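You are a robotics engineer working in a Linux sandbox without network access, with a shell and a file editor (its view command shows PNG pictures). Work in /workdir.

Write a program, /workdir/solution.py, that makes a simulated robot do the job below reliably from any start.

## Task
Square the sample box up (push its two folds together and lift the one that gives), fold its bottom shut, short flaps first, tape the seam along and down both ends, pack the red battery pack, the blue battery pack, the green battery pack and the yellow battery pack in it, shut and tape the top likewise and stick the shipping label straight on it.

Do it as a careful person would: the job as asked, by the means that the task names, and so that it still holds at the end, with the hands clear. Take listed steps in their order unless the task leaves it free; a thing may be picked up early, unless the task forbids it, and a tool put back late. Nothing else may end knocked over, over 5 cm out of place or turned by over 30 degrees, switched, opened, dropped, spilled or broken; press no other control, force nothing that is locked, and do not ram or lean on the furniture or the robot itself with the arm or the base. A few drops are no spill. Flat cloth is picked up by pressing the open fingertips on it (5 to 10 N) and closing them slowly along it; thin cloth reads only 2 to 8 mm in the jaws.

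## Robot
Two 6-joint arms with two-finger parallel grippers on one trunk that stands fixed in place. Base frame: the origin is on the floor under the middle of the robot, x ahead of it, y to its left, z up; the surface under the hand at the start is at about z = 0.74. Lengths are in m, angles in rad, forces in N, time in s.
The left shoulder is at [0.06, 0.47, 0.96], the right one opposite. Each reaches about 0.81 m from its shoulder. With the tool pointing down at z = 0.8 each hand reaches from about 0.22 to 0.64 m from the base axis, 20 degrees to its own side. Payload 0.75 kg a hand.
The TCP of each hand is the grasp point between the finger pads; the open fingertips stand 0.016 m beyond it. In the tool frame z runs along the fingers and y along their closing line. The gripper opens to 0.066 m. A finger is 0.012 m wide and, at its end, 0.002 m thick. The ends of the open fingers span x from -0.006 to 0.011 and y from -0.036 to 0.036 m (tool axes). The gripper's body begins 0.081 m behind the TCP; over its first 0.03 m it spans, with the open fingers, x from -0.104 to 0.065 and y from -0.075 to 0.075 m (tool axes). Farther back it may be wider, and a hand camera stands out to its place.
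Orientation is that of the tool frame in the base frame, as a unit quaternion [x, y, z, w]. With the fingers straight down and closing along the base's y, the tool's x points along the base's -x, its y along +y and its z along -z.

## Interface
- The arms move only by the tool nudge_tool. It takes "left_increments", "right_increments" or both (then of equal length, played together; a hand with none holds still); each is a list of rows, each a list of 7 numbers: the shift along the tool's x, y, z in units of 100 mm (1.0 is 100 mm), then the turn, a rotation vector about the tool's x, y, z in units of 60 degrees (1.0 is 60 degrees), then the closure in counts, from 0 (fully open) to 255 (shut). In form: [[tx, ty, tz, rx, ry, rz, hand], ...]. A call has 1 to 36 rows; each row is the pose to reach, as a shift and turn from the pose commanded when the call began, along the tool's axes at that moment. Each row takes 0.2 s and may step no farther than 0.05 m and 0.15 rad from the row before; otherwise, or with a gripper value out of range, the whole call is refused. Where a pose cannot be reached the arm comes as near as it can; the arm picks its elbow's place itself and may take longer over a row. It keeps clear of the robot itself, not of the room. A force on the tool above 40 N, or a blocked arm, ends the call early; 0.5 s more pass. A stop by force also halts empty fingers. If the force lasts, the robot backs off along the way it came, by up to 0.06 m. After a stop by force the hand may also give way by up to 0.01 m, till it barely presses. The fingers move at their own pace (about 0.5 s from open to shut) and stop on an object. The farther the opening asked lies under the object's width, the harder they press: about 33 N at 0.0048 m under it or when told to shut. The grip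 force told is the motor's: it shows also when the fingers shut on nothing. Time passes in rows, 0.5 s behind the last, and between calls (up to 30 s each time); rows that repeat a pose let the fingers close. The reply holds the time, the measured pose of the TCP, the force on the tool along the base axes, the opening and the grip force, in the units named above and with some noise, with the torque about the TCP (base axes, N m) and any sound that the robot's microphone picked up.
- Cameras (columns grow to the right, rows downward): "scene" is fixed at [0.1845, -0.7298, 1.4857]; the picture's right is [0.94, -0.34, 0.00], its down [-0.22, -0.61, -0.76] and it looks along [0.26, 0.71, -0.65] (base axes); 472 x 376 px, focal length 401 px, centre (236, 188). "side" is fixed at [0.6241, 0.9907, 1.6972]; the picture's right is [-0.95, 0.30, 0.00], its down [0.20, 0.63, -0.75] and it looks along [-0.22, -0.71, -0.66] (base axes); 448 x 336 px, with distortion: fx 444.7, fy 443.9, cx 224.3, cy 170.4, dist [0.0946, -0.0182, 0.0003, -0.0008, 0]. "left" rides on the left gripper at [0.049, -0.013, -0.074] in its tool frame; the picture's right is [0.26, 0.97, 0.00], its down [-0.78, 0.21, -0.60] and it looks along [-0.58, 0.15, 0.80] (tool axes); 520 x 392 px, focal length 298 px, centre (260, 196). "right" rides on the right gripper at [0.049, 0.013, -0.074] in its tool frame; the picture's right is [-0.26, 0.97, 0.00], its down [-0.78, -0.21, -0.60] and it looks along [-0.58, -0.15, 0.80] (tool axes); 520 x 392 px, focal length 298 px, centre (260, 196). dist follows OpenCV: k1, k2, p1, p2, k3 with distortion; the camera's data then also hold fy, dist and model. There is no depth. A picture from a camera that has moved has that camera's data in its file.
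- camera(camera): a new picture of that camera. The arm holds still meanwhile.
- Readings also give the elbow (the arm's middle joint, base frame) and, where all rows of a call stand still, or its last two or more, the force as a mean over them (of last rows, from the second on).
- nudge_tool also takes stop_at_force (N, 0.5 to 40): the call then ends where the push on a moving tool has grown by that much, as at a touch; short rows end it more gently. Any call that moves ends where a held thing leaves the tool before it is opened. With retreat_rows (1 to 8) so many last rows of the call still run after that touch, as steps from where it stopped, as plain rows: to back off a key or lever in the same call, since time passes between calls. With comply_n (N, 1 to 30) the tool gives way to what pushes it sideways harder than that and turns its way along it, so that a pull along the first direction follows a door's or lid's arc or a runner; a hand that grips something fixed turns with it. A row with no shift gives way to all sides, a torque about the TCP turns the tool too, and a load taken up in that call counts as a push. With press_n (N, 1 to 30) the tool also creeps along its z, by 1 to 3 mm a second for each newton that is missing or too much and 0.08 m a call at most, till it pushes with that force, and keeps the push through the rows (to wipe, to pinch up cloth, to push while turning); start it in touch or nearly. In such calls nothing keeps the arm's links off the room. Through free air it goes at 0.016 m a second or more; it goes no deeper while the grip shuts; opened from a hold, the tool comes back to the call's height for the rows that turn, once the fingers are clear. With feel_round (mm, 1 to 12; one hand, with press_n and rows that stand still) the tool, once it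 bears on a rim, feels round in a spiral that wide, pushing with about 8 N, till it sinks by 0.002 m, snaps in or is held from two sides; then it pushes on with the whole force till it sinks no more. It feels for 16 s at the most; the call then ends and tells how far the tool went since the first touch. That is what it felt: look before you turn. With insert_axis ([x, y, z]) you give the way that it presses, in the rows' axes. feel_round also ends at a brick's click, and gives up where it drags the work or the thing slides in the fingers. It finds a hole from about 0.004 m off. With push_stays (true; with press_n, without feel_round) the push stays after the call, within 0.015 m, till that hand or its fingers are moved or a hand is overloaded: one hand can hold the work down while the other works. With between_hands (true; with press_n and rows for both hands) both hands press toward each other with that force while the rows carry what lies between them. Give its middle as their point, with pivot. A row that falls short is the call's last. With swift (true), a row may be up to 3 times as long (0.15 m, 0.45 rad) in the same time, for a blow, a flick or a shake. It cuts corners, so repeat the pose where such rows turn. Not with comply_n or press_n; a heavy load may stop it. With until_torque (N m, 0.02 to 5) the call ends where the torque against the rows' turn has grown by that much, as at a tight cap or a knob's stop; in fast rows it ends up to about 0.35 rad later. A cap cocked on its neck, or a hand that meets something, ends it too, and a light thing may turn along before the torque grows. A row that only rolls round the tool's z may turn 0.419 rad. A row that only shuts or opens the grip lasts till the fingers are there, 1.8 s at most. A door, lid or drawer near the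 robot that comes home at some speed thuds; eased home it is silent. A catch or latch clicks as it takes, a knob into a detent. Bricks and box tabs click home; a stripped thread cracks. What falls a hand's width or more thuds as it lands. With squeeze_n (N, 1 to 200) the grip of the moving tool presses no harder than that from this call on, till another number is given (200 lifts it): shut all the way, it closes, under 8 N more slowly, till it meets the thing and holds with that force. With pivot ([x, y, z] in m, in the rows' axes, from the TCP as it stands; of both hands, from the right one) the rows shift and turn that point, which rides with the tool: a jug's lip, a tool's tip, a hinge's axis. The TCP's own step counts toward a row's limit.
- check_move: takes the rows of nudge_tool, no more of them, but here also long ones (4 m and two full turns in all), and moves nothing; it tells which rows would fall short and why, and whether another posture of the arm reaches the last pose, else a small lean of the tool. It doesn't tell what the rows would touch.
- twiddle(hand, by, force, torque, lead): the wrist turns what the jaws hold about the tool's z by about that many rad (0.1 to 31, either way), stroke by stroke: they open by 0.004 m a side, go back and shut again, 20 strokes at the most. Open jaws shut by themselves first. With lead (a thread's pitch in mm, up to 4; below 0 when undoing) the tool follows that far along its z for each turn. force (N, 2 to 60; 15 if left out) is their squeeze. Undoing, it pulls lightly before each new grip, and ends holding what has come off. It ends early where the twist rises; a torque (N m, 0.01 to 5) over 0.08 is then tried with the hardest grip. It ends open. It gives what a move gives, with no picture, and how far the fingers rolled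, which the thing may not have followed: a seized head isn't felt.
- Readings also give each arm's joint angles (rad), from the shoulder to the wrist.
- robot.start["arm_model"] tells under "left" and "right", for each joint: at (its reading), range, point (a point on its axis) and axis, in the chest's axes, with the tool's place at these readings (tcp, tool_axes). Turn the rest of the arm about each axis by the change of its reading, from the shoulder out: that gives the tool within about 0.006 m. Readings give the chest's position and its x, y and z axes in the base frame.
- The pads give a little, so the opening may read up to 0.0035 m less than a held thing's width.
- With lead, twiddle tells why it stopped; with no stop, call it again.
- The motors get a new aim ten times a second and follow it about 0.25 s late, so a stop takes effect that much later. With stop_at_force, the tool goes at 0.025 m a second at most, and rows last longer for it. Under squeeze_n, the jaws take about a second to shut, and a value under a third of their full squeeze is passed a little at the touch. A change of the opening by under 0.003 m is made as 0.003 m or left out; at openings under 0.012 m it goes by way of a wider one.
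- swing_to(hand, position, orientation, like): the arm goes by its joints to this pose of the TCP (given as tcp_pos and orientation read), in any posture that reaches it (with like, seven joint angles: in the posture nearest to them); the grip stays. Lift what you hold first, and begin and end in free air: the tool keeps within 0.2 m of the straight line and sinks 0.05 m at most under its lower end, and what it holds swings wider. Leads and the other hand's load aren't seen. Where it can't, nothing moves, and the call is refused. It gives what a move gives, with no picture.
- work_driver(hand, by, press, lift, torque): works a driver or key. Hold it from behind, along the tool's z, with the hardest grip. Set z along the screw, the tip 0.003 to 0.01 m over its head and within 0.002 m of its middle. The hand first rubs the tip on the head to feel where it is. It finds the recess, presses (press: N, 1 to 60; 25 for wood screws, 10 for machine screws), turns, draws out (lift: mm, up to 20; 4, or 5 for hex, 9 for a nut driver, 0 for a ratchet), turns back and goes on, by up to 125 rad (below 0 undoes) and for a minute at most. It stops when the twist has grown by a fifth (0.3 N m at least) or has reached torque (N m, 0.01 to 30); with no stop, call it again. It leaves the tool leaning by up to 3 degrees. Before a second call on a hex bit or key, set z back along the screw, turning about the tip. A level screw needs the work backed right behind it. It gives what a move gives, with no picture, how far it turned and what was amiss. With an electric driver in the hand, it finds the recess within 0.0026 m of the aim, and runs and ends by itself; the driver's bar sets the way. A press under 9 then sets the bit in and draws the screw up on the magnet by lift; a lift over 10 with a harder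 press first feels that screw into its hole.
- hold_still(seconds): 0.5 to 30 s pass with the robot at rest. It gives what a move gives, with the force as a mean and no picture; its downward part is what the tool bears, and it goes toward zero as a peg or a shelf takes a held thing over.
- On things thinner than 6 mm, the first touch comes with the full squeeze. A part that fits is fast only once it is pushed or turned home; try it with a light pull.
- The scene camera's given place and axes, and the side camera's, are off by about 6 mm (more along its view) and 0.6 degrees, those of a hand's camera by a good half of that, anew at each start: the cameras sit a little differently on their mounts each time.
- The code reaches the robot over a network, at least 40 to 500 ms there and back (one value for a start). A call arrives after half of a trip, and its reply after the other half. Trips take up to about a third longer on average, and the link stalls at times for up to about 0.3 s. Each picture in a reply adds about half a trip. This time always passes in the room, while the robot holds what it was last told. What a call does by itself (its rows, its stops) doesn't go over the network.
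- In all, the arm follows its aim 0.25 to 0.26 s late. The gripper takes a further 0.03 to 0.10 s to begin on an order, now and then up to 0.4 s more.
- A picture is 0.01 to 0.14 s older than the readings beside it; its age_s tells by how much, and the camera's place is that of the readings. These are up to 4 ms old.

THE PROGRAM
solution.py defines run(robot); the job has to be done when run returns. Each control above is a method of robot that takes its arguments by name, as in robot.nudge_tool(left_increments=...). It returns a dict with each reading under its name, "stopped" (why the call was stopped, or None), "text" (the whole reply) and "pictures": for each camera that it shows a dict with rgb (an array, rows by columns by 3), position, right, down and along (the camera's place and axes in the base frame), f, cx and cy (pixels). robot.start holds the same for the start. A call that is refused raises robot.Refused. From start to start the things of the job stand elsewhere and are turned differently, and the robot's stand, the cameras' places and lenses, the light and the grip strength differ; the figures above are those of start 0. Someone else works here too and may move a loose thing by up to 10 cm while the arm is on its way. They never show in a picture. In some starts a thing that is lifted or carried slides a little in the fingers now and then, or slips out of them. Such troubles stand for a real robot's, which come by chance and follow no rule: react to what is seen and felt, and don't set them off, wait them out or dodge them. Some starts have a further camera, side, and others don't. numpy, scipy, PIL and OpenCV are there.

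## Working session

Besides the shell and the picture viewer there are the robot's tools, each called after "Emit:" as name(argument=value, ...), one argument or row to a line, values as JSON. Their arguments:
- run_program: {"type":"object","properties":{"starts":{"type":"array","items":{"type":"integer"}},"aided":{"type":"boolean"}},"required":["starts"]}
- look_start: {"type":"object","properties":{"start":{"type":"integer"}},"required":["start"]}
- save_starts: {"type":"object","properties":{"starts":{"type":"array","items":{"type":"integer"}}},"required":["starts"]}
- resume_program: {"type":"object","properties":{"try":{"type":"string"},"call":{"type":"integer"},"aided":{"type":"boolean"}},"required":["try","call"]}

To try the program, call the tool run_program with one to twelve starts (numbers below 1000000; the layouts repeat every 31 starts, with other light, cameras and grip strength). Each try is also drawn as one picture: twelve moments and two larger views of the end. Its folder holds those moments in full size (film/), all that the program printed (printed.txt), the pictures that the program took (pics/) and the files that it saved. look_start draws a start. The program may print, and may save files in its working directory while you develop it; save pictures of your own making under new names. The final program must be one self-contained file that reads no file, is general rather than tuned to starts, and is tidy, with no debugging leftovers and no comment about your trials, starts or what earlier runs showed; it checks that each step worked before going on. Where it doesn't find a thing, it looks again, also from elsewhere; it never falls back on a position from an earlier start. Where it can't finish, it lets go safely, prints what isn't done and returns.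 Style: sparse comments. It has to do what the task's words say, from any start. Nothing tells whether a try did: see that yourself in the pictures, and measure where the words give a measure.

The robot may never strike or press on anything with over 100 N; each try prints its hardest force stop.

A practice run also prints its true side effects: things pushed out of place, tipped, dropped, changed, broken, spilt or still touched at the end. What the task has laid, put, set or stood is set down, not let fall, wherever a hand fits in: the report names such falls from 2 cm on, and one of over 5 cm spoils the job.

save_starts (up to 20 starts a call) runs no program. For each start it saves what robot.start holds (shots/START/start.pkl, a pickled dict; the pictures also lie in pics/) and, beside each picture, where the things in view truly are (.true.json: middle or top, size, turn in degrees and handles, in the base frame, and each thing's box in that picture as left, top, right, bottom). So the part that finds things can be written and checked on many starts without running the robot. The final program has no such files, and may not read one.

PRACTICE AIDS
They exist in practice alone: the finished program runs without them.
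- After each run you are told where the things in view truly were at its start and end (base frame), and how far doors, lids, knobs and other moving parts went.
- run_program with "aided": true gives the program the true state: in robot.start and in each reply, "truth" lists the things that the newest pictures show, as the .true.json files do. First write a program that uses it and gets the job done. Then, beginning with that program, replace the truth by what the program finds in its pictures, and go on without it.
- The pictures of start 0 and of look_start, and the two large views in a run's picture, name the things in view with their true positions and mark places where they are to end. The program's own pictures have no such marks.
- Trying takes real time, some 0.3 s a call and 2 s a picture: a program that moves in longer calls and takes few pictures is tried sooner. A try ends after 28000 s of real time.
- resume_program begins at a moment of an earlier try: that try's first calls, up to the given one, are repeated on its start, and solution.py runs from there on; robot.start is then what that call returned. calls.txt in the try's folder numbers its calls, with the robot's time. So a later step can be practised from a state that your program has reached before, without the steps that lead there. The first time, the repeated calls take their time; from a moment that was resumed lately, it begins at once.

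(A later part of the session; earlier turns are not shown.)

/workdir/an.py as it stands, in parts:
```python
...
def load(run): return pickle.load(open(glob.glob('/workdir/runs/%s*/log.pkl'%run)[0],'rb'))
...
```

View /workdir/v/a.png

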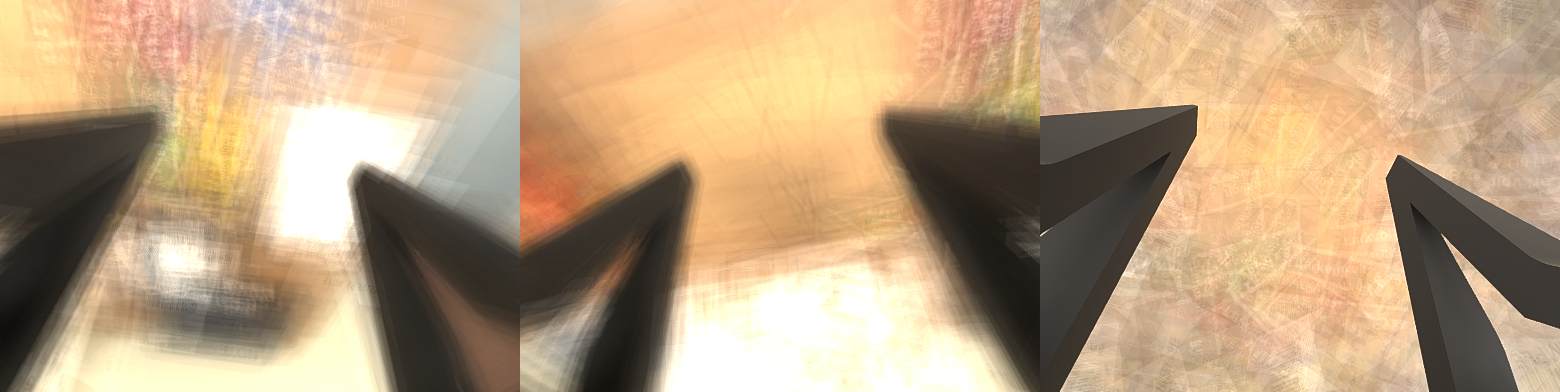

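```bash
mkdir -p /workdir/p && cd /workdir/p && cat > a_kin.py <<'E'
"""Erects a flat sample box, tapes its bottom, packs four battery packs, tapes its top and labels it."""
from itertools import combinations, product

import cv2
import numpy as np
from scipy.optimize import least_squares, minimize
from scipy.spatial.transform import Rotation as Rot

HANDS = ('left', 'right')
SIDE = {'left': 1, 'right': -1}
OTHER = {'left': 'right', 'right': 'left'}
TABLE = 0.74
OPEN, SHUT = 0, 255
X, Y, Z = np.eye(3)
TIP = np.array([0.003, 0, 0.016])
rad = np.radians


class Trouble(Exception):
    pass


class Stopped(Trouble):
    pass


# ---------------------------------------------------------------- geometry

def unit(v):
    v = np.asarray(v, float)
    return v / np.linalg.norm(v, axis=-1, keepdims=True)


def turn(axis, angle):
    if np.ndim(angle):
        return Rot.from_rotvec(np.outer(angle, axis)).as_matrix()
    return cv2.Rodrigues(np.asarray(axis, float) * angle)[0]


def rotvec(R):
    return Rot.from_matrix(R).as_rotvec()


def pose(p, R=None):
    T = np.eye(4)
    T[:3, 3] = p
    if R is not None:
        T[:3, :3] = R
    return T


def inv(T):
    return pose(-T[:3, :3].T @ T[:3, 3], T[:3, :3].T)


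def apply(T, p):
    return np.asarray(p, float) @ T[:3, :3].T + T[:3, 3]


def shift(T, v):
    return pose(T[:3, 3] + v, T[:3, :3])


def about(p, R):
    return pose(p - R @ p, R)


def frame(z, y):
    z = unit(z)
    y = unit(np.asarray(y, float) - z * np.dot(y, z))
    return np.column_stack([np.cross(y, z), y, z])


def tip(p, z, y, at=TIP):
    """The tool pose that puts the fingertips at p."""
    R = frame(z, y)
    return pose(np.asarray(p) - R @ at, R)


def lean(way, degrees):
    return unit(way) * np.sin(rad(degrees)) - Z * np.cos(rad(degrees))


def flat(x, y, yaw, z=TABLE):
    return pose([x, y, z], turn(Z, yaw))


def plan(T):
    return np.array([T[0, 3], T[1, 3], np.arctan2(T[1, 0], T[0, 0])])


def blend(A, B, t):
    w = rotvec(A[:3, :3].T @ B[:3, :3])
    return pose(A[:3, 3] * (1 - t) + B[:3, 3] * t, A[:3, :3] @ turn(w, t))


def gap(A, B):
    return np.array([np.linalg.norm(A[:3, 3] - B[:3, 3]), np.linalg.norm(rotvec(A[:3, :3].T @ B[:3, :3]))])


def wrap(a, period=2 * np.pi):
    return (a + period / 2) % period - period / 2


def outside(block, points):
    """Signed distance of points from a block, given as its pose and half sizes."""
    d = np.abs(apply(inv(block[0]), points)) - block[1]
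    return np.linalg.norm(np.maximum(d, 0), axis=-1) + np.minimum(d.max(-1), 0)


FLIP = pose([0, 0, 0], turn(Z, np.pi))


# ---------------------------------------------------------------- arms

class Arm:
    """Waist, shoulder, elbow and a spherical wrist, with joint offsets, base error and the camera's place."""
    UPPER, CRANK, FORE, HAND = 0.30594, 0.1974, 0.30, 0.1998
    LOW = np.array([-3.054, -1.815, 0.32, -3.054, -1.832, -3.054])
    HIGH = np.array([3.054, 1.2217, 3.106, 3.054, 2.199, 3.054])
    STIFFNESS = np.array([72.0, 330, 220, 60, 65, 15])
    SAG = np.array([0, 0.0235, 0.025, 0.094, 0.07, 0])
    DRAG = np.array([0.0045, 0.0018, 0.006, 0.003, 0.0025, 0.005])
    LOADED_DRAG = np.array([0, 0.015, 0.007, 0.02, 0, 0])
    FINGER = np.array([[0.003, 0.002, 0.009, 0.007], [0.003, 0.007, -0.016, 0.015], [0.003, 0.012, -0.046, 0.022]])
    BODY = np.array([[0, -0.055, -0.087, 0.023], [0, 0.055, -0.087, 0.023], [0, 0, -0.095, 0.035],
                     [0.046, 0, -0.092, 0.025], [-0.05, 0, -0.11, 0.024], [-0.083, 0, -0.115, 0.023],
                     [0, 0, -0.14, 0.04], [0, 0, -0.2, 0.045]])

    def __init__(self, hand):
        self.sign = -SIDE[hand]
        self.base = np.array([0.06, 0.47 * SIDE[hand], 0.96])
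        self.offsets, self.mount, self.eye = np.zeros(6), np.eye(4), np.eye(4)
        self.point = TIP
        self.carry()

    def carry(self, balls=(), weight=0.0, centre=TIP):
        self.cargo, self.weight, self.centre = np.reshape(balls, (-1, 4)), weight, centre

    def frames(self, q):
        q, s = q.T, self.sign
        R1 = turn(Z, s * q[0])
        elbow = self.base + (R1 @ turn(Y, q[1] + self.CRANK))[..., 2] * self.UPPER
        R3 = R1 @ turn(Y, q[1] + q[2])
        R4 = R3 @ turn(Z, s * q[3])
        return elbow, elbow + R3[..., 2] * self.FORE, R1, R3, R4, R4 @ turn(Y, q[4]) @ turn(Z, s * q[5])

    def fk(self, q):
        _, wrist, *_, R = self.frames(q)
        return pose(wrist + R[:, 2] * self.HAND, R)

    def joints(self, q):
        elbow, wrist, R1, R3, R4, R6 = self.frames(q)
        s = self.sign
        return (np.array([self.base, self.base, elbow, wrist, wrist, wrist]),
                np.array([s * Z, R1[:, 1], R1[:, 1], s * R3[:, 2], R4[:, 1], s * R6[:, 2]]))

    def levers(self, q, point):
        """How a point on the tool moves with each joint."""
        points, axes = self.joints(q)
        return np.cross(axes, apply(self.fk(q), point) - points)

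    def ik(self, T):
        s = self.sign
        w = T[:3, 3] - T[:3, 2] * self.HAND - self.base
        d = np.linalg.norm(w)
        if not 0.05 < d < self.UPPER + self.FORE - 1e-4:
            return []
        a = np.arccos((d * d + self.UPPER ** 2 - self.FORE ** 2) / (2 * d * self.UPPER))
        b = np.arccos((d * d + self.FORE ** 2 - self.UPPER ** 2) / (2 * d * self.FORE))
        yaw, slope = np.arctan2(w[1], w[0]), np.arctan2(np.hypot(w[0], w[1]), w[2])
        shoulder = slope - a - self.CRANK
        M = (turn(Z, yaw) @ turn(Y, slope + b)).T @ T[:3, :3]
        bend = np.arccos(np.clip(M[2, 2], -1, 1))
        return [np.array([s * yaw, shoulder, slope + b - shoulder, s * np.arctan2(k * M[1, 2], k * M[0, 2]),
                          k * bend, s * np.arctan2(k * M[2, 1], -k * M[2, 0])]) for k in (1, -1)]

    @staticmethod
    def nearest(postures, near):
        found = [near + wrap(q - near) for q in postures]
        return min(found, key=lambda q: np.abs(q - near).sum(), default=None)

    def tool(self, q):
        return self.mount @ self.fk(q + self.offsets)

    def postures(self, T):
        return [wrap(q - self.offsets) for q in self.ik(inv(self.mount) @ T)]

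    def margin(self, q):
        return min((q - self.LOW).min(), (self.HIGH - q).min())

    def track(self, q, poses):
        """The postures that lead from q through the poses, or None."""
        out = []
        for T in poses:
            q = self.nearest(self.postures(T), q)
            if q is None or self.margin(q) < 0:
                return None
            out.append(q)
        return np.array(out)

    def moved(self, q, by):
        """The posture with the fingertips moved and the wrist's joints left as they are."""
        q = q.copy()
        goal = apply(self.tool(q), TIP) + by
        for _ in range(6):
            q[:3] += np.linalg.solve(self.levers(q + self.offsets, TIP)[:3].T, goal - apply(self.tool(q), TIP))
        return q

    def lead(self, q, heading, force):
        """How far the command must lie ahead of the soft joints, for weight, friction and a force to be exerted."""
        points, axes = self.joints(q)
        weight = self.levers(q, -0.11 * Z)[:, 2]
        for mass, k in ((0.6, 2), (0.4, 3)):
            weight[:k] += mass * np.cross(axes, points[k] - points)[:k, 2]
        torque = self.levers(q, self.point) @ force + self.levers(q, self.centre)[:, 2] * self.weight
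        return weight * self.SAG + heading * (self.DRAG + np.abs(weight) * self.LOADED_DRAG) + torque / self.STIFFNESS

    def balls(self, Q, width, fingers=True):
        """Centres and radii of balls that cover the arm and its load, for each posture."""
        elbow, wrist, *_, R = self.frames(np.atleast_2d(Q) + self.offsets)
        finger = self.FINGER + [0, width / 2, 0, 0]
        hand = np.vstack([finger, finger * [1, -1, 1, 1], self.cargo, self.BODY]) if fingers else self.BODY
        t = np.linspace(0, 0.8, 5)[:, None]
        centres = np.concatenate([wrist[:, None] + (hand[:, :3] + Z * self.HAND) @ R.transpose(0, 2, 1),
                                  elbow[:, None] + (wrist - elbow)[:, None] * t], 1)
        return apply(self.mount, centres), np.r_[hand[:, 3], np.full(5, 0.042)]
E
cat > b_rig.py <<'E'


class Rig:
    """Both arms, commanded in calibrated base coordinates, with a force that the fingertips are to exert."""

    def __init__(self, robot):
        self.robot = robot
        self.arm = {h: Arm(h) for h in HANDS}
        self.q, self.width = {}, {}
        self.take(robot.start)
        self.sent, self.goal, self.trim, self.heading, self.push = {}, {}, {}, {}, {}
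        self.grip = {h: OPEN for h in HANDS}
        self.blocks = {'platform': (pose([0, 0, 0.433]), [0.17, 0.6, 0.4]),
                       'back row': (pose([0.96, 0, 0.74]), [0.3, 1.0, 0.09]),
                       'leaflet': (pose([1.03, 0, 0.74]), [0.3, 1.0, 0.3])}
        self.floor = 0.86
        self.random = np.random.default_rng(0)
        self.restart()

    def restart(self):
        for h in HANDS:
            self.sent[h], self.goal[h] = self.q[h], self.q[h]
            self.trim[h], self.heading[h], self.push[h] = np.zeros(6), np.zeros(6), np.zeros(3)

    def take(self, reply):
        self.last = reply
        for h, arm in self.arm.items():
            rough = np.delete(reply[h + '_joint angles'], 2)
            T = pose(reply[h + '_tcp_pos'], Rot.from_quat(reply[h + '_orientation']).as_matrix())
            q = arm.nearest(arm.ik(T), rough)
            self.q[h] = q if q is not None and np.abs(q - rough).max() < 0.01 else rough
            self.width[h] = reply[h + '_width']

    def now(self, h):
        return self.arm[h].tool(self.q[h])

    def aim(self, h):
        return self.arm[h].tool(self.goal[h])

    def miss(self, h):
        point = self.arm[h].point
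        return apply(self.now(h), point) - apply(self.aim(h), point)

    def force(self, h):
        return np.array(self.last[h + '_wrist_force'])

    def play(self, tracks, grips=None, pushes=None, **options):
        """Runs joint tracks of equal length."""
        count = len(next(iter(tracks.values())))
        for first in range(0, count, 36):
            rows = {}
            for h, track in tracks.items():
                arm = self.arm[h]
                back = inv(arm.fk(self.sent[h]))
                rows[h + '_increments'] = []
                self.grip[h] = (grips or {}).get(h, self.grip[h])
                for k in range(first, min(count, first + 36)):
                    self.heading[h] = np.clip(self.heading[h] + (track[k] - self.goal[h]) / 0.006, -1, 1)
                    self.goal[h] = track[k]
                    if pushes:
                        self.push[h] = pushes[h][k]
                    self.sent[h] = track[k] + self.trim[h] + arm.lead(track[k], self.heading[h], self.push[h])
                    D = back @ arm.fk(self.sent[h])
                    row = np.r_[D[:3, 3] * 10, rotvec(D[:3, :3]) * 3 / np.pi, self.grip[h]]
                    rows[h + '_increments'].append(row.tolist())
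            self.take(self.robot.nudge_tool(**rows, **options))
            if self.last['stopped']:
                for h in tracks:
                    self.sent[h] = self.goal[h] = self.q[h]
                    self.trim[h], self.push[h] = np.zeros(6), np.zeros(3)
                raise Stopped(self.last['stopped'])

    def follow(self, paths, step=0.02, swing=0.08, rest=0, grips=None, **options):
        """Moves in straight lines through stations, each a pose or a (pose, force); both hands keep in step."""
        legs = {h: [(self.aim(h), self.push[h])] + [S if isinstance(S, tuple) else (S, np.zeros(3))
                                                    for S in (P if isinstance(P, list) else [P])]
                for h, P in paths.items()}
        poses, pushes = {h: [] for h in legs}, {h: [] for h in legs}
        for k in range(1, len(next(iter(legs.values())))):
            sizes = [(*gap(P[k - 1][0], P[k][0]), np.linalg.norm(P[k][1] - P[k - 1][1])) for P in legs.values()]
            n = max(1, int(np.ceil((np.array(sizes) / [step, swing, 3.0]).max() - 1e-6)))
            for (h, P), t in product(legs.items(), np.arange(1, n + 1) / n):
                poses[h].append(blend(P[k - 1][0], P[k][0], t))
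                pushes[h].append(P[k - 1][1] * (1 - t) + P[k][1] * t)
        tracks = {h: self.arm[h].track(self.goal[h], P + P[-1:] * rest) for h, P in poses.items()}
        for h, track in tracks.items():
            if track is None:
                raise Trouble('the %s hand cannot reach %s' % (h, poses[h][-1][:3, 3].round(2)))
        self.play(tracks, grips, {h: F + F[-1:] * rest for h, F in pushes.items()}, **options)

    def sweep(self, h, *postures, grip=None, step=0.035):
        """Moves along straight lines in joint space."""
        arm, track = self.arm[h], [self.goal[h]]
        for q in postures:
            fine = np.linspace(track[-1], q, 9)
            sizes = [gap(arm.fk(a), arm.fk(b)) / [step, step * 3.3] for a, b in zip(fine, fine[1:])]
            n = max(1, int(np.ceil(8 * max(np.max(sizes), np.abs(fine[1] - fine[0]).max() / 0.16))))
            track += list(np.linspace(track[-1], q, n + 1)[1:])
        self.trim[h], self.push[h] = self.trim[h] * 0.5, np.zeros(3)
        self.play({h: track[1:]}, None if grip is None else {h: grip})

    def settle(self, *hands, tries=3, near=0.0012):
        """Trims the command until the readings agree with the goal."""
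        for _ in range(tries):
            off = [h for h in hands if (gap(self.now(h), self.aim(h)) > [near, near * 10]).any()]
            if not off:
                break
            for h in off:
                self.trim[h] = np.clip(self.trim[h] + 0.8 * (self.goal[h] - self.q[h]), -0.06, 0.06)
            self.play({h: [self.goal[h]] for h in off})

    def steer(self, h, free):
        """Trims away the error of the working point, except along the way in which it presses."""
        arm, e = self.arm[h], -self.miss(h)
        w = rotvec(self.aim(h)[:3, :3] @ self.now(h)[:3, :3].T)
        q = self.goal[h] + arm.offsets
        J = np.vstack([arm.levers(q, arm.point).T, 0.15 * arm.joints(q)[1].T])
        step = np.linalg.solve(J.T @ J + 1e-4 * np.eye(6), J.T @ np.r_[e - free * (e @ free), w * 0.15])
        self.trim[h] = np.clip(self.trim[h] + 0.7 * step, -0.06, 0.06)

    def jaws(self, h, count):
        self.play({h: [self.goal[h]] * 2}, {h: count})

    def room(self, h, Q, floor=None, fingers=True, skip=()):
        """The least distance from things and from the other arm, for each posture."""
        centres, radii = self.arm[h].balls(Q, self.width[h], fingers)
        d = centres[..., 2] - (self.floor if floor is None else floor)
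        for name, block in self.blocks.items():
            if name not in skip:
                d = np.minimum(d, outside(block, centres))
        if OTHER[h] not in skip:
            others, sizes = self.arm[OTHER[h]].balls(self.goal[OTHER[h]], self.width[OTHER[h]])
            d = np.minimum(d, (np.linalg.norm(centres[:, :, None] - others[0], axis=-1) - sizes).min(-1) - 0.005)
        return (d - radii).min(1)

    def route(self, h, q):
        """The shortest clear way found through a few random postures."""
        arm, start = self.arm[h], self.goal[h]
        ends = self.room(h, [start, q])

        def clear(way):
            Q = np.vstack([np.linspace(a, b, int(np.abs(b - a).max() / 0.04) + 2) for a, b in zip(way, way[1:])])
            need = np.min([end - 0.002 + 0.06 * np.abs(Q - e).max(1) for end, e in zip(ends, (start, q))], 0)
            return (self.room(h, Q) >= np.minimum(need, 0.025)).all()

        def between(t, spread):
            noise = self.random.normal(size=6) * [0.5, 0.5, 0.5, 1, 1, 0.7] - [0.4, 0.5, 0, 0, 0, 0]
            return np.clip(start + (q - start) * t + noise * spread, arm.LOW + 0.05, arm.HIGH - 0.05)

        if clear([start, q]):
            return [q]
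        for spread in (0.3, 0.6, 1.0, 1.5):
            ways = [[start, between(self.random.random(), spread), q] for _ in range(120)]
            ways += [[start, between(0.1, spread), between(0.9, spread), q] for _ in range(240)]
            for way in sorted(ways, key=lambda w: np.linalg.norm(np.diff(w, axis=0), axis=1).sum()):
                if self.room(h, way[1:-1]).min() > 0.015 and clear(way):
                    return way[1:]
        raise Trouble('there is no clear way for the %s hand' % h)

    def go(self, h, q, grip=None, step=0.035):
        """Moves through free air."""
        self.sweep(h, *self.route(h, q), grip=grip, step=step)
        if np.abs(self.q[h] - q).max() > 0.3:
            T = self.arm[h].fk(q)
            self.take(self.robot.swing_to(hand=h, position=T[:3, 3].tolist(), like=np.insert(q, 2, 0).tolist(),
                                          orientation=Rot.from_matrix(T[:3, :3]).as_quat().tolist()))
            self.sent[h] = self.goal[h] = q

    def choose(self, h, paths, costs=None, skip=()):
        """Of several paths, each starting in free air: the index of the easiest, its first posture and its cost."""
        arm, found = self.arm[h], []
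        for k, path in enumerate(paths):
            for q in arm.postures(path[0]):
                Q = arm.track(q, path)
                if Q is None:
                    continue
                air = self.room(h, Q[0], skip=[name for name in skip if name in HANDS])[0]
                body = self.room(h, Q, TABLE + 0.01, False, skip).min()
                cost = np.abs(q - self.goal[h]) @ [0.2, 0.2, 0.2, 0.3, 0.2, 0.15] + 0.3 * np.abs(Q[:, 3]).max()
                cost += 10 * max(0, 0.25 - arm.margin(Q)) + 5 * max(0, 0.35 - np.abs(Q[:, 4]).min())
                cost += 200 * max(0, 0.012 - min(air, body)) + 0.3 * np.abs(np.diff(Q[:, 3], prepend=q[3])).max()
                if min(air, body) > -0.004:
                    found.append((k, q, cost + (0 if costs is None else costs[k])))
        if not found:
            raise Trouble('the %s hand cannot work at %s' % (h, paths[0][-1][:3, 3].round(2)))
        return min(found, key=lambda e: e[2])

    def enter(self, h, paths, grip=None, costs=None, skip=()):
        k, q, _ = self.choose(h, paths, costs, skip)
        self.go(h, q, grip)
        return k

    def park(self, h):
        self.go(h, np.array([0.35, -0.35, 1.75, 0, 1.65, 0.35]), OPEN)
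E
cd /workdir; cat > t17.py <<'E'
for f in ('a_kin','b_rig'): exec(open('p/%s.py'%f).read())
np.set_printoptions(suppress=True,linewidth=200,precision=3)
import pickle,time
class R: start=pickle.load(open('shots/0/start.pkl','rb'))
g=Rig(R); q=np.array([0.35,-0.35,1.75,0,1.65,0.35])
for h in HANDS: print(g.arm[h].fk(q)[:3], g.now(h)[:3,3], g.room(h,[q,g.q[h]]))
t=time.time(); [g.room('left',np.tile(q,(50,1))) for _ in range(100)]; print((time.time()-t)/100)
t=time.time(); [g.arm['left'].lead(q,q,Z) for _ in range(100)]; print((time.time()-t)/100)
E
python3 t17.py
```

```text
[[-0.996  0.001  0.086  0.311]
 [-0.001  1.    -0.031  0.378]
 [-0.086 -0.031 -0.996  1.114]] [0.354 0.223 1.043] [0.237 0.151]
[[-0.996 -0.001  0.086  0.311]
 [ 0.001  1.     0.031 -0.378]
 [-0.086  0.031 -0.996  1.114]] [ 0.278 -0.077  1.057] [0.237 0.151]
0.0012488269805908203
0.0005770516395568847
```

```bash
cd /workdir; cat > t18.py <<'E'
for f in ('a_kin','b_rig'): exec(open('p/%s.py'%f).read())
np.set_printoptions(suppress=True,linewidth=200,precision=2)
import pickle
st=pickle.load(open('shots/0/start.pkl','rb'))
class R: start=st
g=Rig(R); g.floor=0.87; rng=np.random.default_rng(1)
for h in HANDS: g.goal[h]=np.array([0.35,-0.35,1.75,0,1.65,0.35])
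SIG=np.r_[[0.003,.01,.01,.04,.02,.04],[0.006]*3,[0.01]*3,[0.001]*3,[0.004]*3]
for h in HANDS:
    arm=g.arm[h]; p=st['pictures'][h]; E=inv(g.now(h))@pose(p['position'],np.column_stack([p['right'],p['down'],p['along']])); s=SIDE[h]
    def model(x,q,eye): return pose(arm.base+x[6:9],turn(x[9:12],1))@pose(-arm.base)@arm.fk(q+x[:6])@(pose(x[12:15],turn(x[15:18],1))@E if eye else np.eye(4))
    def Jcam(q):
        C=model(np.zeros(18),q,1); J=[]
        for k in range(18):
            D=inv(C)@model(np.eye(18)[k]*1e-5,q,1); J.append(np.r_[(apply(D,[0,0,.35])-[0,0,.35])/[.0005,.0005,.0015],rotvec(D[:3,:3])/[.004,.004,.002]]/1e-5)
        return np.array(J).T*SIG
    def Jtip(q): return np.array([(apply(model(np.eye(18)[k]*1e-5,q,0),TIP)-apply(model(np.zeros(18),q,0),TIP))/1e-5 for k in range(18)]).T*SIG
    W=[]
    while len(W)<40:
        z=unit(rng.normal(size=3)*0.7-Z-s*Y*0.5); Q=arm.postures(tip([rng.uniform(.28,.55),s*rng.uniform(-.03,.3),rng.uniform(.75,.95)],z,rng.normal(size=3)))
        W+=[Jtip(q) for q in Q if arm.margin(q)>0 and z[2]<0]
    W=np.vstack(W); W=W.T@W/len(W)
    def cands(n,box,hmin=1.0,down=-0.62):
        out=[]
        while len(out)<n:
            q=np.array([rng.uniform(-0.6,1.4),rng.uniform(-0.5,1.0),rng.uniform(0.5,2.5),rng.uniform(-2.0,2.0),rng.uniform(-0.3,2.0),rng.uniform(-2.0,2.6)])
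            C=arm.fk(q)@E
            if C[2,2]>down or not hmin<C[2,3]<1.17: continue
            a=C[:3,3]+(C[:3,2]-0.15*C[:3,1])*(TABLE-C[2,3])/(C[2,2]-0.15*C[2,1])
            if not (box[0]<a[0]<box[1] and box[2]<a[1]<box[3]) or np.linalg.norm(a-C[:3,3])>0.47 or g.room(h,q)[0]<0.03: continue
            out.append((q,a,C[:3,3],Jcam(q)))
        return out
    groups=([(0.28,0.36,0.22,0.30),(0.52,0.60,0.15,0.25),(0.55,0.62,-0.1,0.0),(0.3,0.38,-0.05,0.05)] if h=='left' else [(0.42,0.5,-0.56,-0.48),(0.55,0.62,-0.25,-0.15),(0.3,0.4,-0.3,-0.2)])
    pools=[cands(25,b,1.07,-0.85) for b in groups]; main=cands(500,(0.40,0.55,0.0,0.18) if h=='left' else (0.40,0.58,-0.08,0.12))
    pools+=[main]*(11-len(pools)); pick=[p[0] for p in pools]
    cost=lambda P: np.trace(W@np.linalg.inv(np.eye(18)+sum(c[3].T@c[3] for c in P)))
    for it in range(3):
        for k,pool in enumerate(pools):
            pick[k]=min([c for c in pool if all(np.abs(c[0]-o[0]).max()>0.5 for j,o in enumerate(pick) if j!=k)],key=lambda c: cost(pick[:k]+[c]+pick[k+1:]))
    print(h,'rms mm',np.sqrt(cost(pick))*1000)
    order=list(range(11)); L=lambda o: sum(np.abs(a-b).max() for a,b in zip([g.goal[h]]+[pick[i][0] for i in o],[pick[i][0] for i in o]+[g.goal[h]]))
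    for it in range(4000):
        i,j=sorted(rng.integers(0,12,2)); o=order[:i]+order[i:j][::-1]+order[j:]
        if L(o)<L(order): order=o
    print(L(order))
    for i in order: print(pick[i][0].round(2).tolist(),',  #',pick[i][1][:2],pick[i][2])
E
python3 t18.py
```

```text
left rms mm 0.31463658502569347
15.461087790428008
[-0.54, -0.29, 2.19, 0.77, 1.76, 0.69] ,  # [0.28 0.29] [0.28 0.47 1.13]
[-0.35, 0.2, 2.13, 1.09, 1.5, -0.44] ,  # [0.54 0.14] [0.34 0.46 1.01]
[0.6, 0.85, 0.65, 0.12, 1.66, -1.69] ,  # [0.44 0.02] [0.54 0.18 1.01]
[1.3, 0.96, 0.66, -1.1, 1.85, -1.86] ,  # [0.51 0.16] [ 0.33 -0.02  1.06]
[0.73, 0.01, 2.03, -1.73, -0.07, -1.66] ,  # [ 0.57 -0.04] [0.4  0.15 1.11]
[0.27, -0.21, 2.5, -1.54, -0.13, -0.76] ,  # [0.51 0.17] [0.39 0.41 1.  ]
[1.04, -0.03, 2.32, 0.67, -0.1, 1.2] ,  # [0.48 0.02] [0.23 0.11 1.01]
[0.68, -0.32, 2.43, 1.63, -0.19, 1.22] ,  # [0.55 0.19] [0.35 0.26 1.09]
[-0.05, 0.82, 0.76, 0.84, 1.69, 2.42] ,  # [0.44 0.17] [0.66 0.39 1.05]
[1.01, 0.92, 0.52, -0.21, 1.94, 1.18] ,  # [0.49 0.17] [0.33 0.   1.01]
[1.2, 0.4, 0.94, 0.06, 1.9, 0.4] ,  # [ 0.32 -0.01] [0.17 0.07 1.16]
right rms mm 0.2848790454100667
15.631492174732394
[-0.49, 0.31, 1.44, 0.14, 1.83, -0.74] ,  # [ 0.43 -0.53] [ 0.37 -0.64  1.08]
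[0.65, 0.84, 0.6, 0.36, 1.75, -0.81] ,  # [0.43 0.1 ] [ 0.46 -0.15  1.03]
[1.33, 0.64, 1.02, -0.89, 2.0, -1.85] ,  # [ 0.38 -0.27] [ 0.29 -0.04  1.11]
[0.58, -0.1, 2.28, -1.97, -0.2, -0.71] ,  # [ 0.43 -0.03] [ 0.4  -0.26  1.04]
[0.74, -0.17, 2.41, -1.06, 0.06, -1.04] ,  # [0.43 0.  ] [ 0.35 -0.28  1.01]
[1.33, 0.61, 1.29, -0.83, 1.62, -0.06] ,  # [ 0.56 -0.06] [ 0.24 -0.08  1.01]
[1.28, 0.56, 0.95, -0.23, 1.44, 1.45] ,  # [0.49 0.01] [0.2  0.05 1.07]
[0.12, 0.92, 0.84, 1.15, 1.55, 1.95] ,  # [ 0.44 -0.01] [ 0.64 -0.27  1.02]
[0.07, 0.72, 1.19, 1.24, 1.6, 1.33] ,  # [0.42 0.01] [ 0.57 -0.3   1.06]
[0.86, -0.37, 2.48, 0.84, 0.17, 0.71] ,  # [ 0.54 -0.06] [ 0.21 -0.2   1.04]
[0.56, -0.46, 2.49, 1.55, -0.18, 1.26] ,  # [ 0.61 -0.24] [ 0.34 -0.31  1.11]
```

```bash
cd /workdir; sed -i 's/rng.uniform(-0.3,2.0)/rng.uniform(0.35,1.95)/' t18.py; python3 t18.py | tee v/poses.txt | cut -c1-100
cat > p/dev.py <<'E'


# ================= dev harness
import pickle, time, traceback, copy, io
np.set_printoptions(suppress=True, linewidth=200, precision=4)
LOG = []
class Spy:
    def __init__(self, robot):
        self.r = robot; self.start = robot.start; self.Refused = robot.Refused; self.n = 0; self.truth = robot.start.get('truth'); self.rig=None; self.tag=''
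    def __getattr__(self, name):
        if name.startswith('__'): raise AttributeError(name)
        def call(**k):
            r = getattr(self.r, name)(**k); self.n += 1
            if r.get('truth'): self.truth = r['truth']
            g=self.rig
            LOG.append(dict(n=self.n, call=name, args=k, tag=self.tag, reply={a:b for a,b in r.items() if a!='text'}, **({} if g is None else dict(q={h:g.q[h].copy() for h in HANDS}, goal={h:g.goal[h].copy() for h in HANDS}, width=dict(g.width)))))
            if name!='camera':
                extra=[l for l in r['text'].split('\n') if not l.startswith(('time','left','right','chest','stops so far','heard: rip'))]
                if extra: print('   [%d]'%self.n, ' | '.join(extra)[:200])
            return r
        return call
def state(g, tag, hands=HANDS):
    print('[%d] %s' % (g.robot.n, tag), *['%s e=%s/%.1f F=%s w=%.4f' % (h[0].upper(), (g.miss(h)*1000).round(1), np.degrees(gap(g.now(h),g.aim(h))[1]), g.force(h), g.width[h]) for h in hands])
def run(robot):
    try: main(robot)
    except Exception: traceback.print_exc()
    finally: pickle.dump((robot.start,LOG), open('log.pkl', 'wb'))
E
python3 - <<'E'
L=[l.split('#')[0].strip().rstrip(',').strip() for l in open('/workdir/v/poses.txt') if l.startswith('[')]
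s="SURVEY = {'left': [%s],\n          'right': [%s]}\n"%(',\n                   '.join(L[:11]),',\n                    '.join(L[11:]))
open('/workdir/p/x1.py','w').write(s+'''
def main(robot):
    spy=Spy(robot); g=Rig(spy); spy.rig=g
    for h in HANDS: g.park(h)
    spy.camera(camera='scene')
    for h in HANDS:
        for q in SURVEY[h]:
            g.go(h,np.array(q)); spy.camera(camera=h)
        g.park(h)
    print(g.last['time'])
''')
E
cat > mk.sh <<'E'
#!/bin/sh
cd /workdir/p; cat "$@" > ../solution.py; python3 -m py_compile ../solution.py
E
./mk.sh a_kin.py b_rig.py dev.py x1.py
```

```text
left rms mm 0.3274859189119297
14.163300469699115
[-0.43, 0.46, 1.76, 1.05, 1.83, 0.33] ,  # [0.43 0.16] [0.42 0.51 1.04]
[0.18, -0.12, 2.21, 1.17, 0.63, 0.8] ,  # [0.57 0.21] [0.4  0.3  1.07]
[-0.18, 0.9, 0.92, 1.21, 1.79, 1.51] ,  # [0.47 0.11] [0.62 0.44 1.03]
[0.31, 0.81, 0.83, 1.1, 1.19, 1.62] ,  # [ 0.59 -0.09] [0.61 0.17 1.09]
[1.19, 0.75, 0.73, -0.37, 1.66, 2.35] ,  # [0.44 0.16] [ 0.3  -0.07  1.04]
[1.32, 0.36, 1.27, -0.22, 1.68, 1.35] ,  # [0.41 0.17] [0.15 0.04 1.07]
[0.98, -0.1, 2.42, -1.92, 0.52, -0.39] ,  # [0.51 0.02] [0.33 0.24 1.03]
[1.35, -0.42, 2.39, -1.03, 0.76, -1.27] ,  # [0.34 0.03] [0.23 0.23 1.09]
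[1.3, 0.96, 0.66, -1.1, 1.85, -1.86] ,  # [0.51 0.15] [ 0.33 -0.02  1.06]
[0.21, 0.39, 1.34, 0.43, 1.64, -1.08] ,  # [0.45 0.06] [0.45 0.37 1.05]
[0.82, 0.19, 1.59, -0.26, 1.78, -0.61] ,  # [0.35 0.28] [0.31 0.27 1.09]
right rms mm 0.30203937272718384
16.630533541953746
[0.54, -0.13, 2.4, 1.71, 0.45, -0.16] ,  # [ 0.57 -0.07] [ 0.29 -0.21  1.03]
[0.04, 0.83, 0.81, 1.1, 1.87, 0.85] ,  # [ 0.49 -0.05] [ 0.56 -0.33  1.09]
[0.13, -0.11, 2.15, 0.74, 0.37, 2.58] ,  # [ 0.57 -0.24] [ 0.47 -0.4   1.07]
[1.29, 0.08, 2.03, -0.75, 0.35, 2.57] ,  # [0.44 0.04] [ 0.17 -0.03  1.02]
[0.34, 0.98, 0.52, 0.77, 1.58, 2.57] ,  # [ 0.42 -0.04] [ 0.63 -0.17  1.02]
[1.33, 0.7, 0.57, -0.18, 1.93, 1.05] ,  # [ 0.43 -0.01] [0.15 0.03 1.11]
[1.07, -0.03, 2.41, -1.97, 0.47, -0.27] ,  # [0.42 0.01] [ 0.31 -0.21  1.01]
[1.17, 0.98, 0.53, -0.93, 1.8, -1.09] ,  # [ 0.58 -0.06] [ 0.37 -0.03  1.05]
[0.99, 0.46, 1.28, -0.41, 1.92, -1.16] ,  # [ 0.31 -0.24] [ 0.34 -0.18  1.08]
[0.27, 0.87, 0.76, 0.77, 1.8, -0.22] ,  # [ 0.51 -0.  ] [ 0.51 -0.26  1.01]
[-0.09, 0.01, 1.77, 0.11, 1.45, 0.69] ,  # [ 0.44 -0.55] [ 0.38 -0.44  1.08]
```

Emit:
run_program(
  starts=[0,12,23,11],
  aided=true,
)

```text
start 0: the program ran to its end; ended at 124 s after 49 calls; force stops 0; side effects: none; picture: runs/043_start0/film.png
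truly, at the start (base frame, m): sample box middle [0.406, -0.097, 0.742], turned -71.0 degrees; battery pack middle [0.334, 0.134, 0.75], turned 167.0 degrees; sample box inside top [0.368, -0.11, 0.818], turned -71.0 degrees; battery pack middle [0.301, 0.311, 0.75], turned -67.0 degrees; battery pack middle [0.473, 0.112, 0.75], turned 18.0 degrees; battery pack middle [0.46, 0.237, 0.75], turned 10.0 degrees; shipping label middle [0.607, 0.198, 0.815], turned -85.0 degrees; sample box left bottom flap middle [0.319, -0.09, 0.748], turned to 0.0 degrees (shut 90.0, open 0.0); sample box front bottom flap middle [0.327, -0.124, 0.742], turned to 0.0 degrees (shut 90.0, open 0.0); sample box left wall middle [0.395, -0.064, 0.748], turned to 2.0 degrees (shut 90.0, open 0.0); sample box left top flap middle [0.47, -0.038, 0.748], turned to 0.0 degrees (shut 90.0, open 0.0); clipboard middle [0.5, 0.375, 0.746], turned -88.0 degrees; sample box back bottom flap middle [0.375, -0.266, 0.751], turned to 0.0 degrees (shut 90.0, open 0.0); sample box front top flap middle [0.485, -0.07, 0.742], turned to 0.0 degrees (shut 90.0, open 0.0); sample box back wall middle [0.454, -0.239, 0.751], turned to 178.0 degrees (shut 90.0, open 0.0); label feeder middle [0.633, 0.2, 0.777], turned -85.0 degrees
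truly, at the end (base frame, m): sample box middle [0.406, -0.097, 0.742], turned -71.0 degrees; battery pack middle [0.334, 0.134, 0.75], turned 167.0 degrees; sample box inside top [0.368, -0.11, 0.818], turned -71.0 degrees; battery pack middle [0.301, 0.311, 0.75], turned -67.0 degrees; battery pack middle [0.473, 0.112, 0.75], turned 18.0 degrees; battery pack middle [0.46, 0.237, 0.75], turned 10.0 degrees; shipping label middle [0.607, 0.198, 0.815], turned -85.0 degrees; red tape gun middle [0.44, -0.45, 0.769], turned 6.0 degrees; sample box back bottom flap middle [0.375, -0.266, 0.751], turned to 0.0 degrees (shut 90.0, open 0.0); sample box back wall middle [0.454, -0.239, 0.751], turned to 178.0 degrees (shut 90.0, open 0.0); clipboard middle [0.5, 0.375, 0.746], turned -88.0 degrees; spare tape roll middle [0.36, -0.635, 0.764], turned 90.0 degrees
truly, parts that move: sample box left bottom flap turns from 90 (shut) to 0 (open) degrees: 0 at the start, 0 to 0 on the way, 0 at the end; sample box front bottom flap turns from 90 (shut) to 0 (open) degrees: 0 at the start, 0 to 0 on the way, 0 at the end; sample box left wall turns from 90 (shut) to 0 (open) degrees: 2 at the start, 2 to 2 on the way, 2 at the end; sample box left top flap turns from 90 (shut) to 0 (open) degrees: 0 at the start, 0 to 0 on the way, 0 at the end; sample box back bottom flap turns from 90 (shut) to 0 (open) degrees: 0 at the start, 0 to 0 on the way, 0 at the end; sample box front top flap turns from 90 (shut) to 0 (open) degrees: 0 at the start, 0 to 0 on the way, 0 at the end; sample box back wall turns from 90 (shut) to 0 (open) degrees: 178 at the start, 178 to 178 on the way, 178 at the end; sample box back top flap turns from 90 (shut) to 0 (open) degrees: 0 at the start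, 0 to 0 on the way, 0 at the end
123.3

start 12: the program ran to its end; ended at 97 s after 49 calls; force stops 0; side effects: none; picture: runs/043_start12/film.png
truly, at the start (base frame, m): sample box middle [0.408, -0.306, 0.742], turned -65.0 degrees; battery pack middle [0.335, -0.041, 0.75], turned 8.0 degrees; sample box inside top [0.372, -0.323, 0.818], turned -65.0 degrees; battery pack middle [0.331, 0.11, 0.75], turned 81.0 degrees; battery pack middle [0.506, -0.107, 0.75], turned -6.0 degrees; battery pack middle [0.514, -0.003, 0.75], turned -33.0 degrees; shipping label middle [0.631, -0.097, 0.815], turned -94.0 degrees; sample box front bottom flap middle [0.332, -0.341, 0.742], turned to 0.0 degrees (shut 90.0, open 0.0); sample box left bottom flap middle [0.321, -0.308, 0.748], turned to 0.0 degrees (shut 90.0, open 0.0); sample box left wall middle [0.394, -0.274, 0.748], turned to 2.0 degrees (shut 90.0, open 0.0); sample box back bottom flap middle [0.395, -0.478, 0.751], turned to 0.0 degrees (shut 90.0, open 0.0); sample box back wall middle [0.471, -0.442, 0.751], turned to 178.0 degrees (shut 90.0, open 0.0); sample box left top flap middle [0.466, -0.241, 0.748], turned to 0.0 degrees (shut 90.0, open 0.0); sample box front top flap middle [0.484, -0.271, 0.742], turned to 0.0 degrees (shut 90.0, open 0.0); sample box right bottom flap middle [0.413, -0.508, 0.744], turned to -0.0 degrees (shut 90.0, open 0.0); sample box right wall middle [0.486, -0.475, 0.744], turned to 2.0 degrees (shut 90.0, open 0.0)
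truly, at the end (base frame, m): sample box middle [0.408, -0.306, 0.742], turned -65.0 degrees; battery pack middle [0.335, -0.041, 0.75], turned 8.0 degrees; sample box inside top [0.372, -0.323, 0.818], turned -65.0 degrees; battery pack middle [0.331, 0.11, 0.75], turned 81.0 degrees; battery pack middle [0.506, -0.107, 0.75], turned -6.0 degrees; battery pack middle [0.514, -0.003, 0.75], turned -33.0 degrees; shipping label middle [0.631, -0.097, 0.815], turned -94.0 degrees; sample box left bottom flap middle [0.321, -0.308, 0.748], turned to 0.0 degrees (shut 90.0, open 0.0); sample box front bottom flap middle [0.332, -0.341, 0.742], turned to 0.0 degrees (shut 90.0, open 0.0); sample box back bottom flap middle [0.395, -0.478, 0.751], turned to 0.0 degrees (shut 90.0, open 0.0); sample box left wall middle [0.394, -0.274, 0.748], turned to 2.0 degrees (shut 90.0, open 0.0); sample box back wall middle [0.471, -0.442, 0.751], turned to 178.0 degrees (shut 90.0, open 0.0); sample box right bottom flap middle [0.413, -0.508, 0.744], turned to -0.0 degrees (shut 90.0, open 0.0); sample box right wall middle [0.486, -0.475, 0.744], turned to 2.0 degrees (shut 90.0, open 0.0); sample box left top flap middle [0.466, -0.241, 0.748], turned to 0.0 degrees (shut 90.0, open 0.0); sample box front top flap middle [0.484, -0.271, 0.742], turned to 0.0 degrees (shut 90.0, open 0.0)
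truly, parts that move: sample box front bottom flap turns from 90 (shut) to 0 (open) degrees: 0 at the start, 0 to 0 on the way, 0 at the end; sample box left bottom flap turns from 90 (shut) to 0 (open) degrees: 0 at the start, 0 to 0 on the way, 0 at the end; sample box left wall turns from 90 (shut) to 0 (open) degrees: 2 at the start, 2 to 2 on the way, 2 at the end; sample box back bottom flap turns from 90 (shut) to 0 (open) degrees: 0 at the start, 0 to 0 on the way, 0 at the end; sample box back wall turns from 90 (shut) to 0 (open) degrees: 178 at the start, 178 to 178 on the way, 178 at the end; sample box left top flap turns from 90 (shut) to 0 (open) degrees: 0 at the start, 0 to 0 on the way, 0 at the end; sample box front top flap turns from 90 (shut) to 0 (open) degrees: 0 at the start, 0 to 0 on the way, 0 at the end; sample box right bottom flap turns from 90 (shut) to 0 (open) degrees: -0 at the start, -0 to -0 on the way, -0 at the end
97.3

start 23: the program ran to its end; ended at 124 s after 49 calls; force stops 0; side effects: none; picture: runs/043_start23/film.png
truly, at the start (base frame, m): sample box middle [0.412, -0.223, 0.742], turned -85.0 degrees; battery pack middle [0.336, -0.042, 0.75], turned 148.0 degrees; sample box inside top [0.373, -0.227, 0.818], turned -85.0 degrees; battery pack middle [0.325, 0.076, 0.75], turned 17.0 degrees; battery pack middle [0.47, -0.025, 0.75], turned 85.0 degrees; battery pack middle [0.49, 0.087, 0.75], turned -6.0 degrees; shipping label middle [0.575, -0.09, 0.815], turned -68.0 degrees; sample box back wall middle [0.426, -0.372, 0.751], turned to 178.0 degrees (shut 90.0, open 0.0); sample box back top flap middle [0.509, -0.365, 0.751], turned to 0.0 degrees (shut 90.0, open 0.0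); sample box right wall middle [0.429, -0.408, 0.744], turned to 2.0 degrees (shut 90.0, open 0.0); sample box back bottom flap middle [0.342, -0.38, 0.751], turned to 0.0 degrees (shut 90.0, open 0.0); sample box right bottom flap middle [0.349, -0.414, 0.744], turned to -0.0 degrees (shut 90.0, open 0.0); sample box front top flap middle [0.496, -0.216, 0.742], turned to 0.0 degrees (shut 90.0, open 0.0); sample box left wall middle [0.409, -0.188, 0.748], turned to 2.0 degrees (shut 90.0, open 0.0); sample box left top flap middle [0.489, -0.181, 0.748], turned to 0.0 degrees (shut 90.0, open 0.0); sample box front bottom flap middle [0.329, -0.231, 0.742], turned to 0.0 degrees (shut 90.0, open 0.0)
truly, at the end (base frame, m): sample box middle [0.412, -0.223, 0.742], turned -85.0 degrees; battery pack middle [0.336, -0.042, 0.75], turned 148.0 degrees; sample box inside top [0.373, -0.227, 0.818], turned -85.0 degrees; battery pack middle [0.325, 0.076, 0.75], turned 17.0 degrees; battery pack middle [0.47, -0.025, 0.75], turned 85.0 degrees; battery pack middle [0.49, 0.087, 0.75], turned -6.0 degrees; shipping label middle [0.575, -0.09, 0.815], turned -68.0 degrees; sample box back bottom flap middle [0.342, -0.38, 0.751], turned to 0.0 degrees (shut 90.0, open 0.0); sample box right bottom flap middle [0.349, -0.414, 0.744], turned to -0.0 degrees (shut 90.0, open 0.0); sample box back wall middle [0.426, -0.372, 0.751], turned to 178.0 degrees (shut 90.0, open 0.0); sample box right wall middle [0.429, -0.408, 0.744], turned to 2.0 degrees (shut 90.0, open 0.0); sample box front bottom flap middle [0.329, -0.231, 0.742], turned to 0.0 degrees (shut 90.0, open 0.0); sample box left bottom flap middle [0.33, -0.195, 0.748], turned to 0.0 degrees (shut 90.0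, open 0.0); sample box back top flap middle [0.509, -0.365, 0.751], turned to 0.0 degrees (shut 90.0, open 0.0); sample box left wall middle [0.409, -0.188, 0.748], turned to 2.0 degrees (shut 90.0, open 0.0); red tape gun middle [0.46, -0.575, 0.769], turned 18.0 degrees
truly, parts that move: sample box back wall turns from 90 (shut) to 0 (open) degrees: 178 at the start, 178 to 178 on the way, 178 at the end; sample box back top flap turns from 90 (shut) to 0 (open) degrees: 0 at the start, 0 to 0 on the way, 0 at the end; sample box right wall turns from 90 (shut) to 0 (open) degrees: 2 at the start, 2 to 2 on the way, 2 at the end; sample box back bottom flap turns from 90 (shut) to 0 (open) degrees: 0 at the start, 0 to 0 on the way, 0 at the end; sample box right bottom flap turns from 90 (shut) to 0 (open) degrees: -0 at the start, -0 to -0 on the way, -0 at the end; sample box front top flap turns from 90 (shut) to 0 (open) degrees: 0 at the start, 0 to 0 on the way, 0 at the end; sample box left wall turns from 90 (shut) to 0 (open) degrees: 2 at the start, 2 to 2 on the way, 2 at the end; sample box left top flap turns from 90 (shut) to 0 (open) degrees: 0 at the start, 0 to 0 on the way, 0 at the end
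123.5

start 11: the program ran to its end; ended at 103 s after 49 calls; force stops 0; side effects: none; picture: runs/043_start11/film.png
truly, at the start (base frame, m): sample box middle [0.315, -0.154, 0.742], turned -93.0 degrees; battery pack middle [0.324, 0.073, 0.75], turned -158.0 degrees; sample box inside top [0.275, -0.152, 0.818], turned -93.0 degrees; battery pack middle [0.319, 0.192, 0.75], turned 10.0 degrees; battery pack middle [0.441, 0.086, 0.75], turned -77.0 degrees; battery pack middle [0.571, -0.013, 0.75], turned -128.0 degrees; shipping label middle [0.562, 0.13, 0.815], turned -70.0 degrees; sample box left top flap middle [0.396, -0.123, 0.748], turned to 0.0 degrees (shut 90.0, open 0.0); sample box front top flap middle [0.398, -0.159, 0.742], turned to 0.0 degrees (shut 90.0, open 0.0); sample box left wall middle [0.317, -0.119, 0.748], turned to 2.0 degrees (shut 90.0, open 0.0); sample box back top flap middle [0.39, -0.308, 0.751], turned to 0.0 degrees (shut 90.0, open 0.0); sample box back wall middle [0.307, -0.304, 0.751], turned to 178.0 degrees (shut 90.0, open 0.0); label feeder middle [0.586, 0.139, 0.777], turned -70.0 degrees; sample box left bottom flap middle [0.237, -0.115, 0.748], turned to 0.0 degrees (shut 90.0, open 0.0); sample box front bottom flap middle [0.231, -0.15, 0.742], turned to 0.0 degrees (shut 90.0, open 0.0); sample box right top flap middle [0.385, -0.343, 0.744], turned to -0.0 degrees (shut 90.0, open 0.0)
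truly, at the end (base frame, m): sample box middle [0.315, -0.154, 0.742], turned -93.0 degrees; battery pack middle [0.324, 0.073, 0.75], turned -158.0 degrees; sample box inside top [0.275, -0.152, 0.818], turned -93.0 degrees; battery pack middle [0.319, 0.192, 0.75], turned 10.0 degrees; battery pack middle [0.441, 0.086, 0.75], turned -77.0 degrees; battery pack middle [0.571, -0.013, 0.75], turned -128.0 degrees; shipping label middle [0.562, 0.13, 0.815], turned -70.0 degrees; sample box back wall middle [0.307, -0.304, 0.751], turned to 178.0 degrees (shut 90.0, open 0.0); sample box right wall middle [0.305, -0.339, 0.744], turned to 2.0 degrees (shut 90.0, open 0.0); sample box back top flap middle [0.39, -0.308, 0.751], turned to 0.0 degrees (shut 90.0, open 0.0); sample box right top flap middle [0.385, -0.343, 0.744], turned to -0.0 degrees (shut 90.0, open 0.0); sample box back bottom flap middle [0.223, -0.299, 0.751], turned to 0.0 degrees (shut 90.0, open 0.0); sample box right bottom flap middle [0.225, -0.335, 0.744], turned to -0.0 degrees (shut 90.0, open 0.0); clipboard middle [0.45, 0.325, 0.746], turned -88.0 degrees; red tape gun middle [0.438, -0.529, 0.769], turned -7.0 degrees; sample box front top flap middle [0.398, -0.159, 0.742], turned to 0.0 degrees (shut 90.0, open 0.0)
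truly, parts that move: sample box left top flap turns from 90 (shut) to 0 (open) degrees: 0 at the start, 0 to 0 on the way, 0 at the end; sample box front top flap turns from 90 (shut) to 0 (open) degrees: 0 at the start, 0 to 0 on the way, 0 at the end; sample box left wall turns from 90 (shut) to 0 (open) degrees: 2 at the start, 2 to 2 on the way, 2 at the end; sample box back top flap turns from 90 (shut) to 0 (open) degrees: 0 at the start, 0 to 0 on the way, 0 at the end; sample box back wall turns from 90 (shut) to 0 (open) degrees: 178 at the start, 178 to 178 on the way, 178 at the end; sample box left bottom flap turns from 90 (shut) to 0 (open) degrees: 0 at the start, 0 to 0 on the way, 0 at the end; sample box front bottom flap turns from 90 (shut) to 0 (open) degrees: 0 at the start, 0 to 0 on the way, 0 at the end; sample box right top flap turns from 90 (shut) to 0 (open) degrees: -0 at the start, -0 to -0 on the way, -0 at the end
102.5
```

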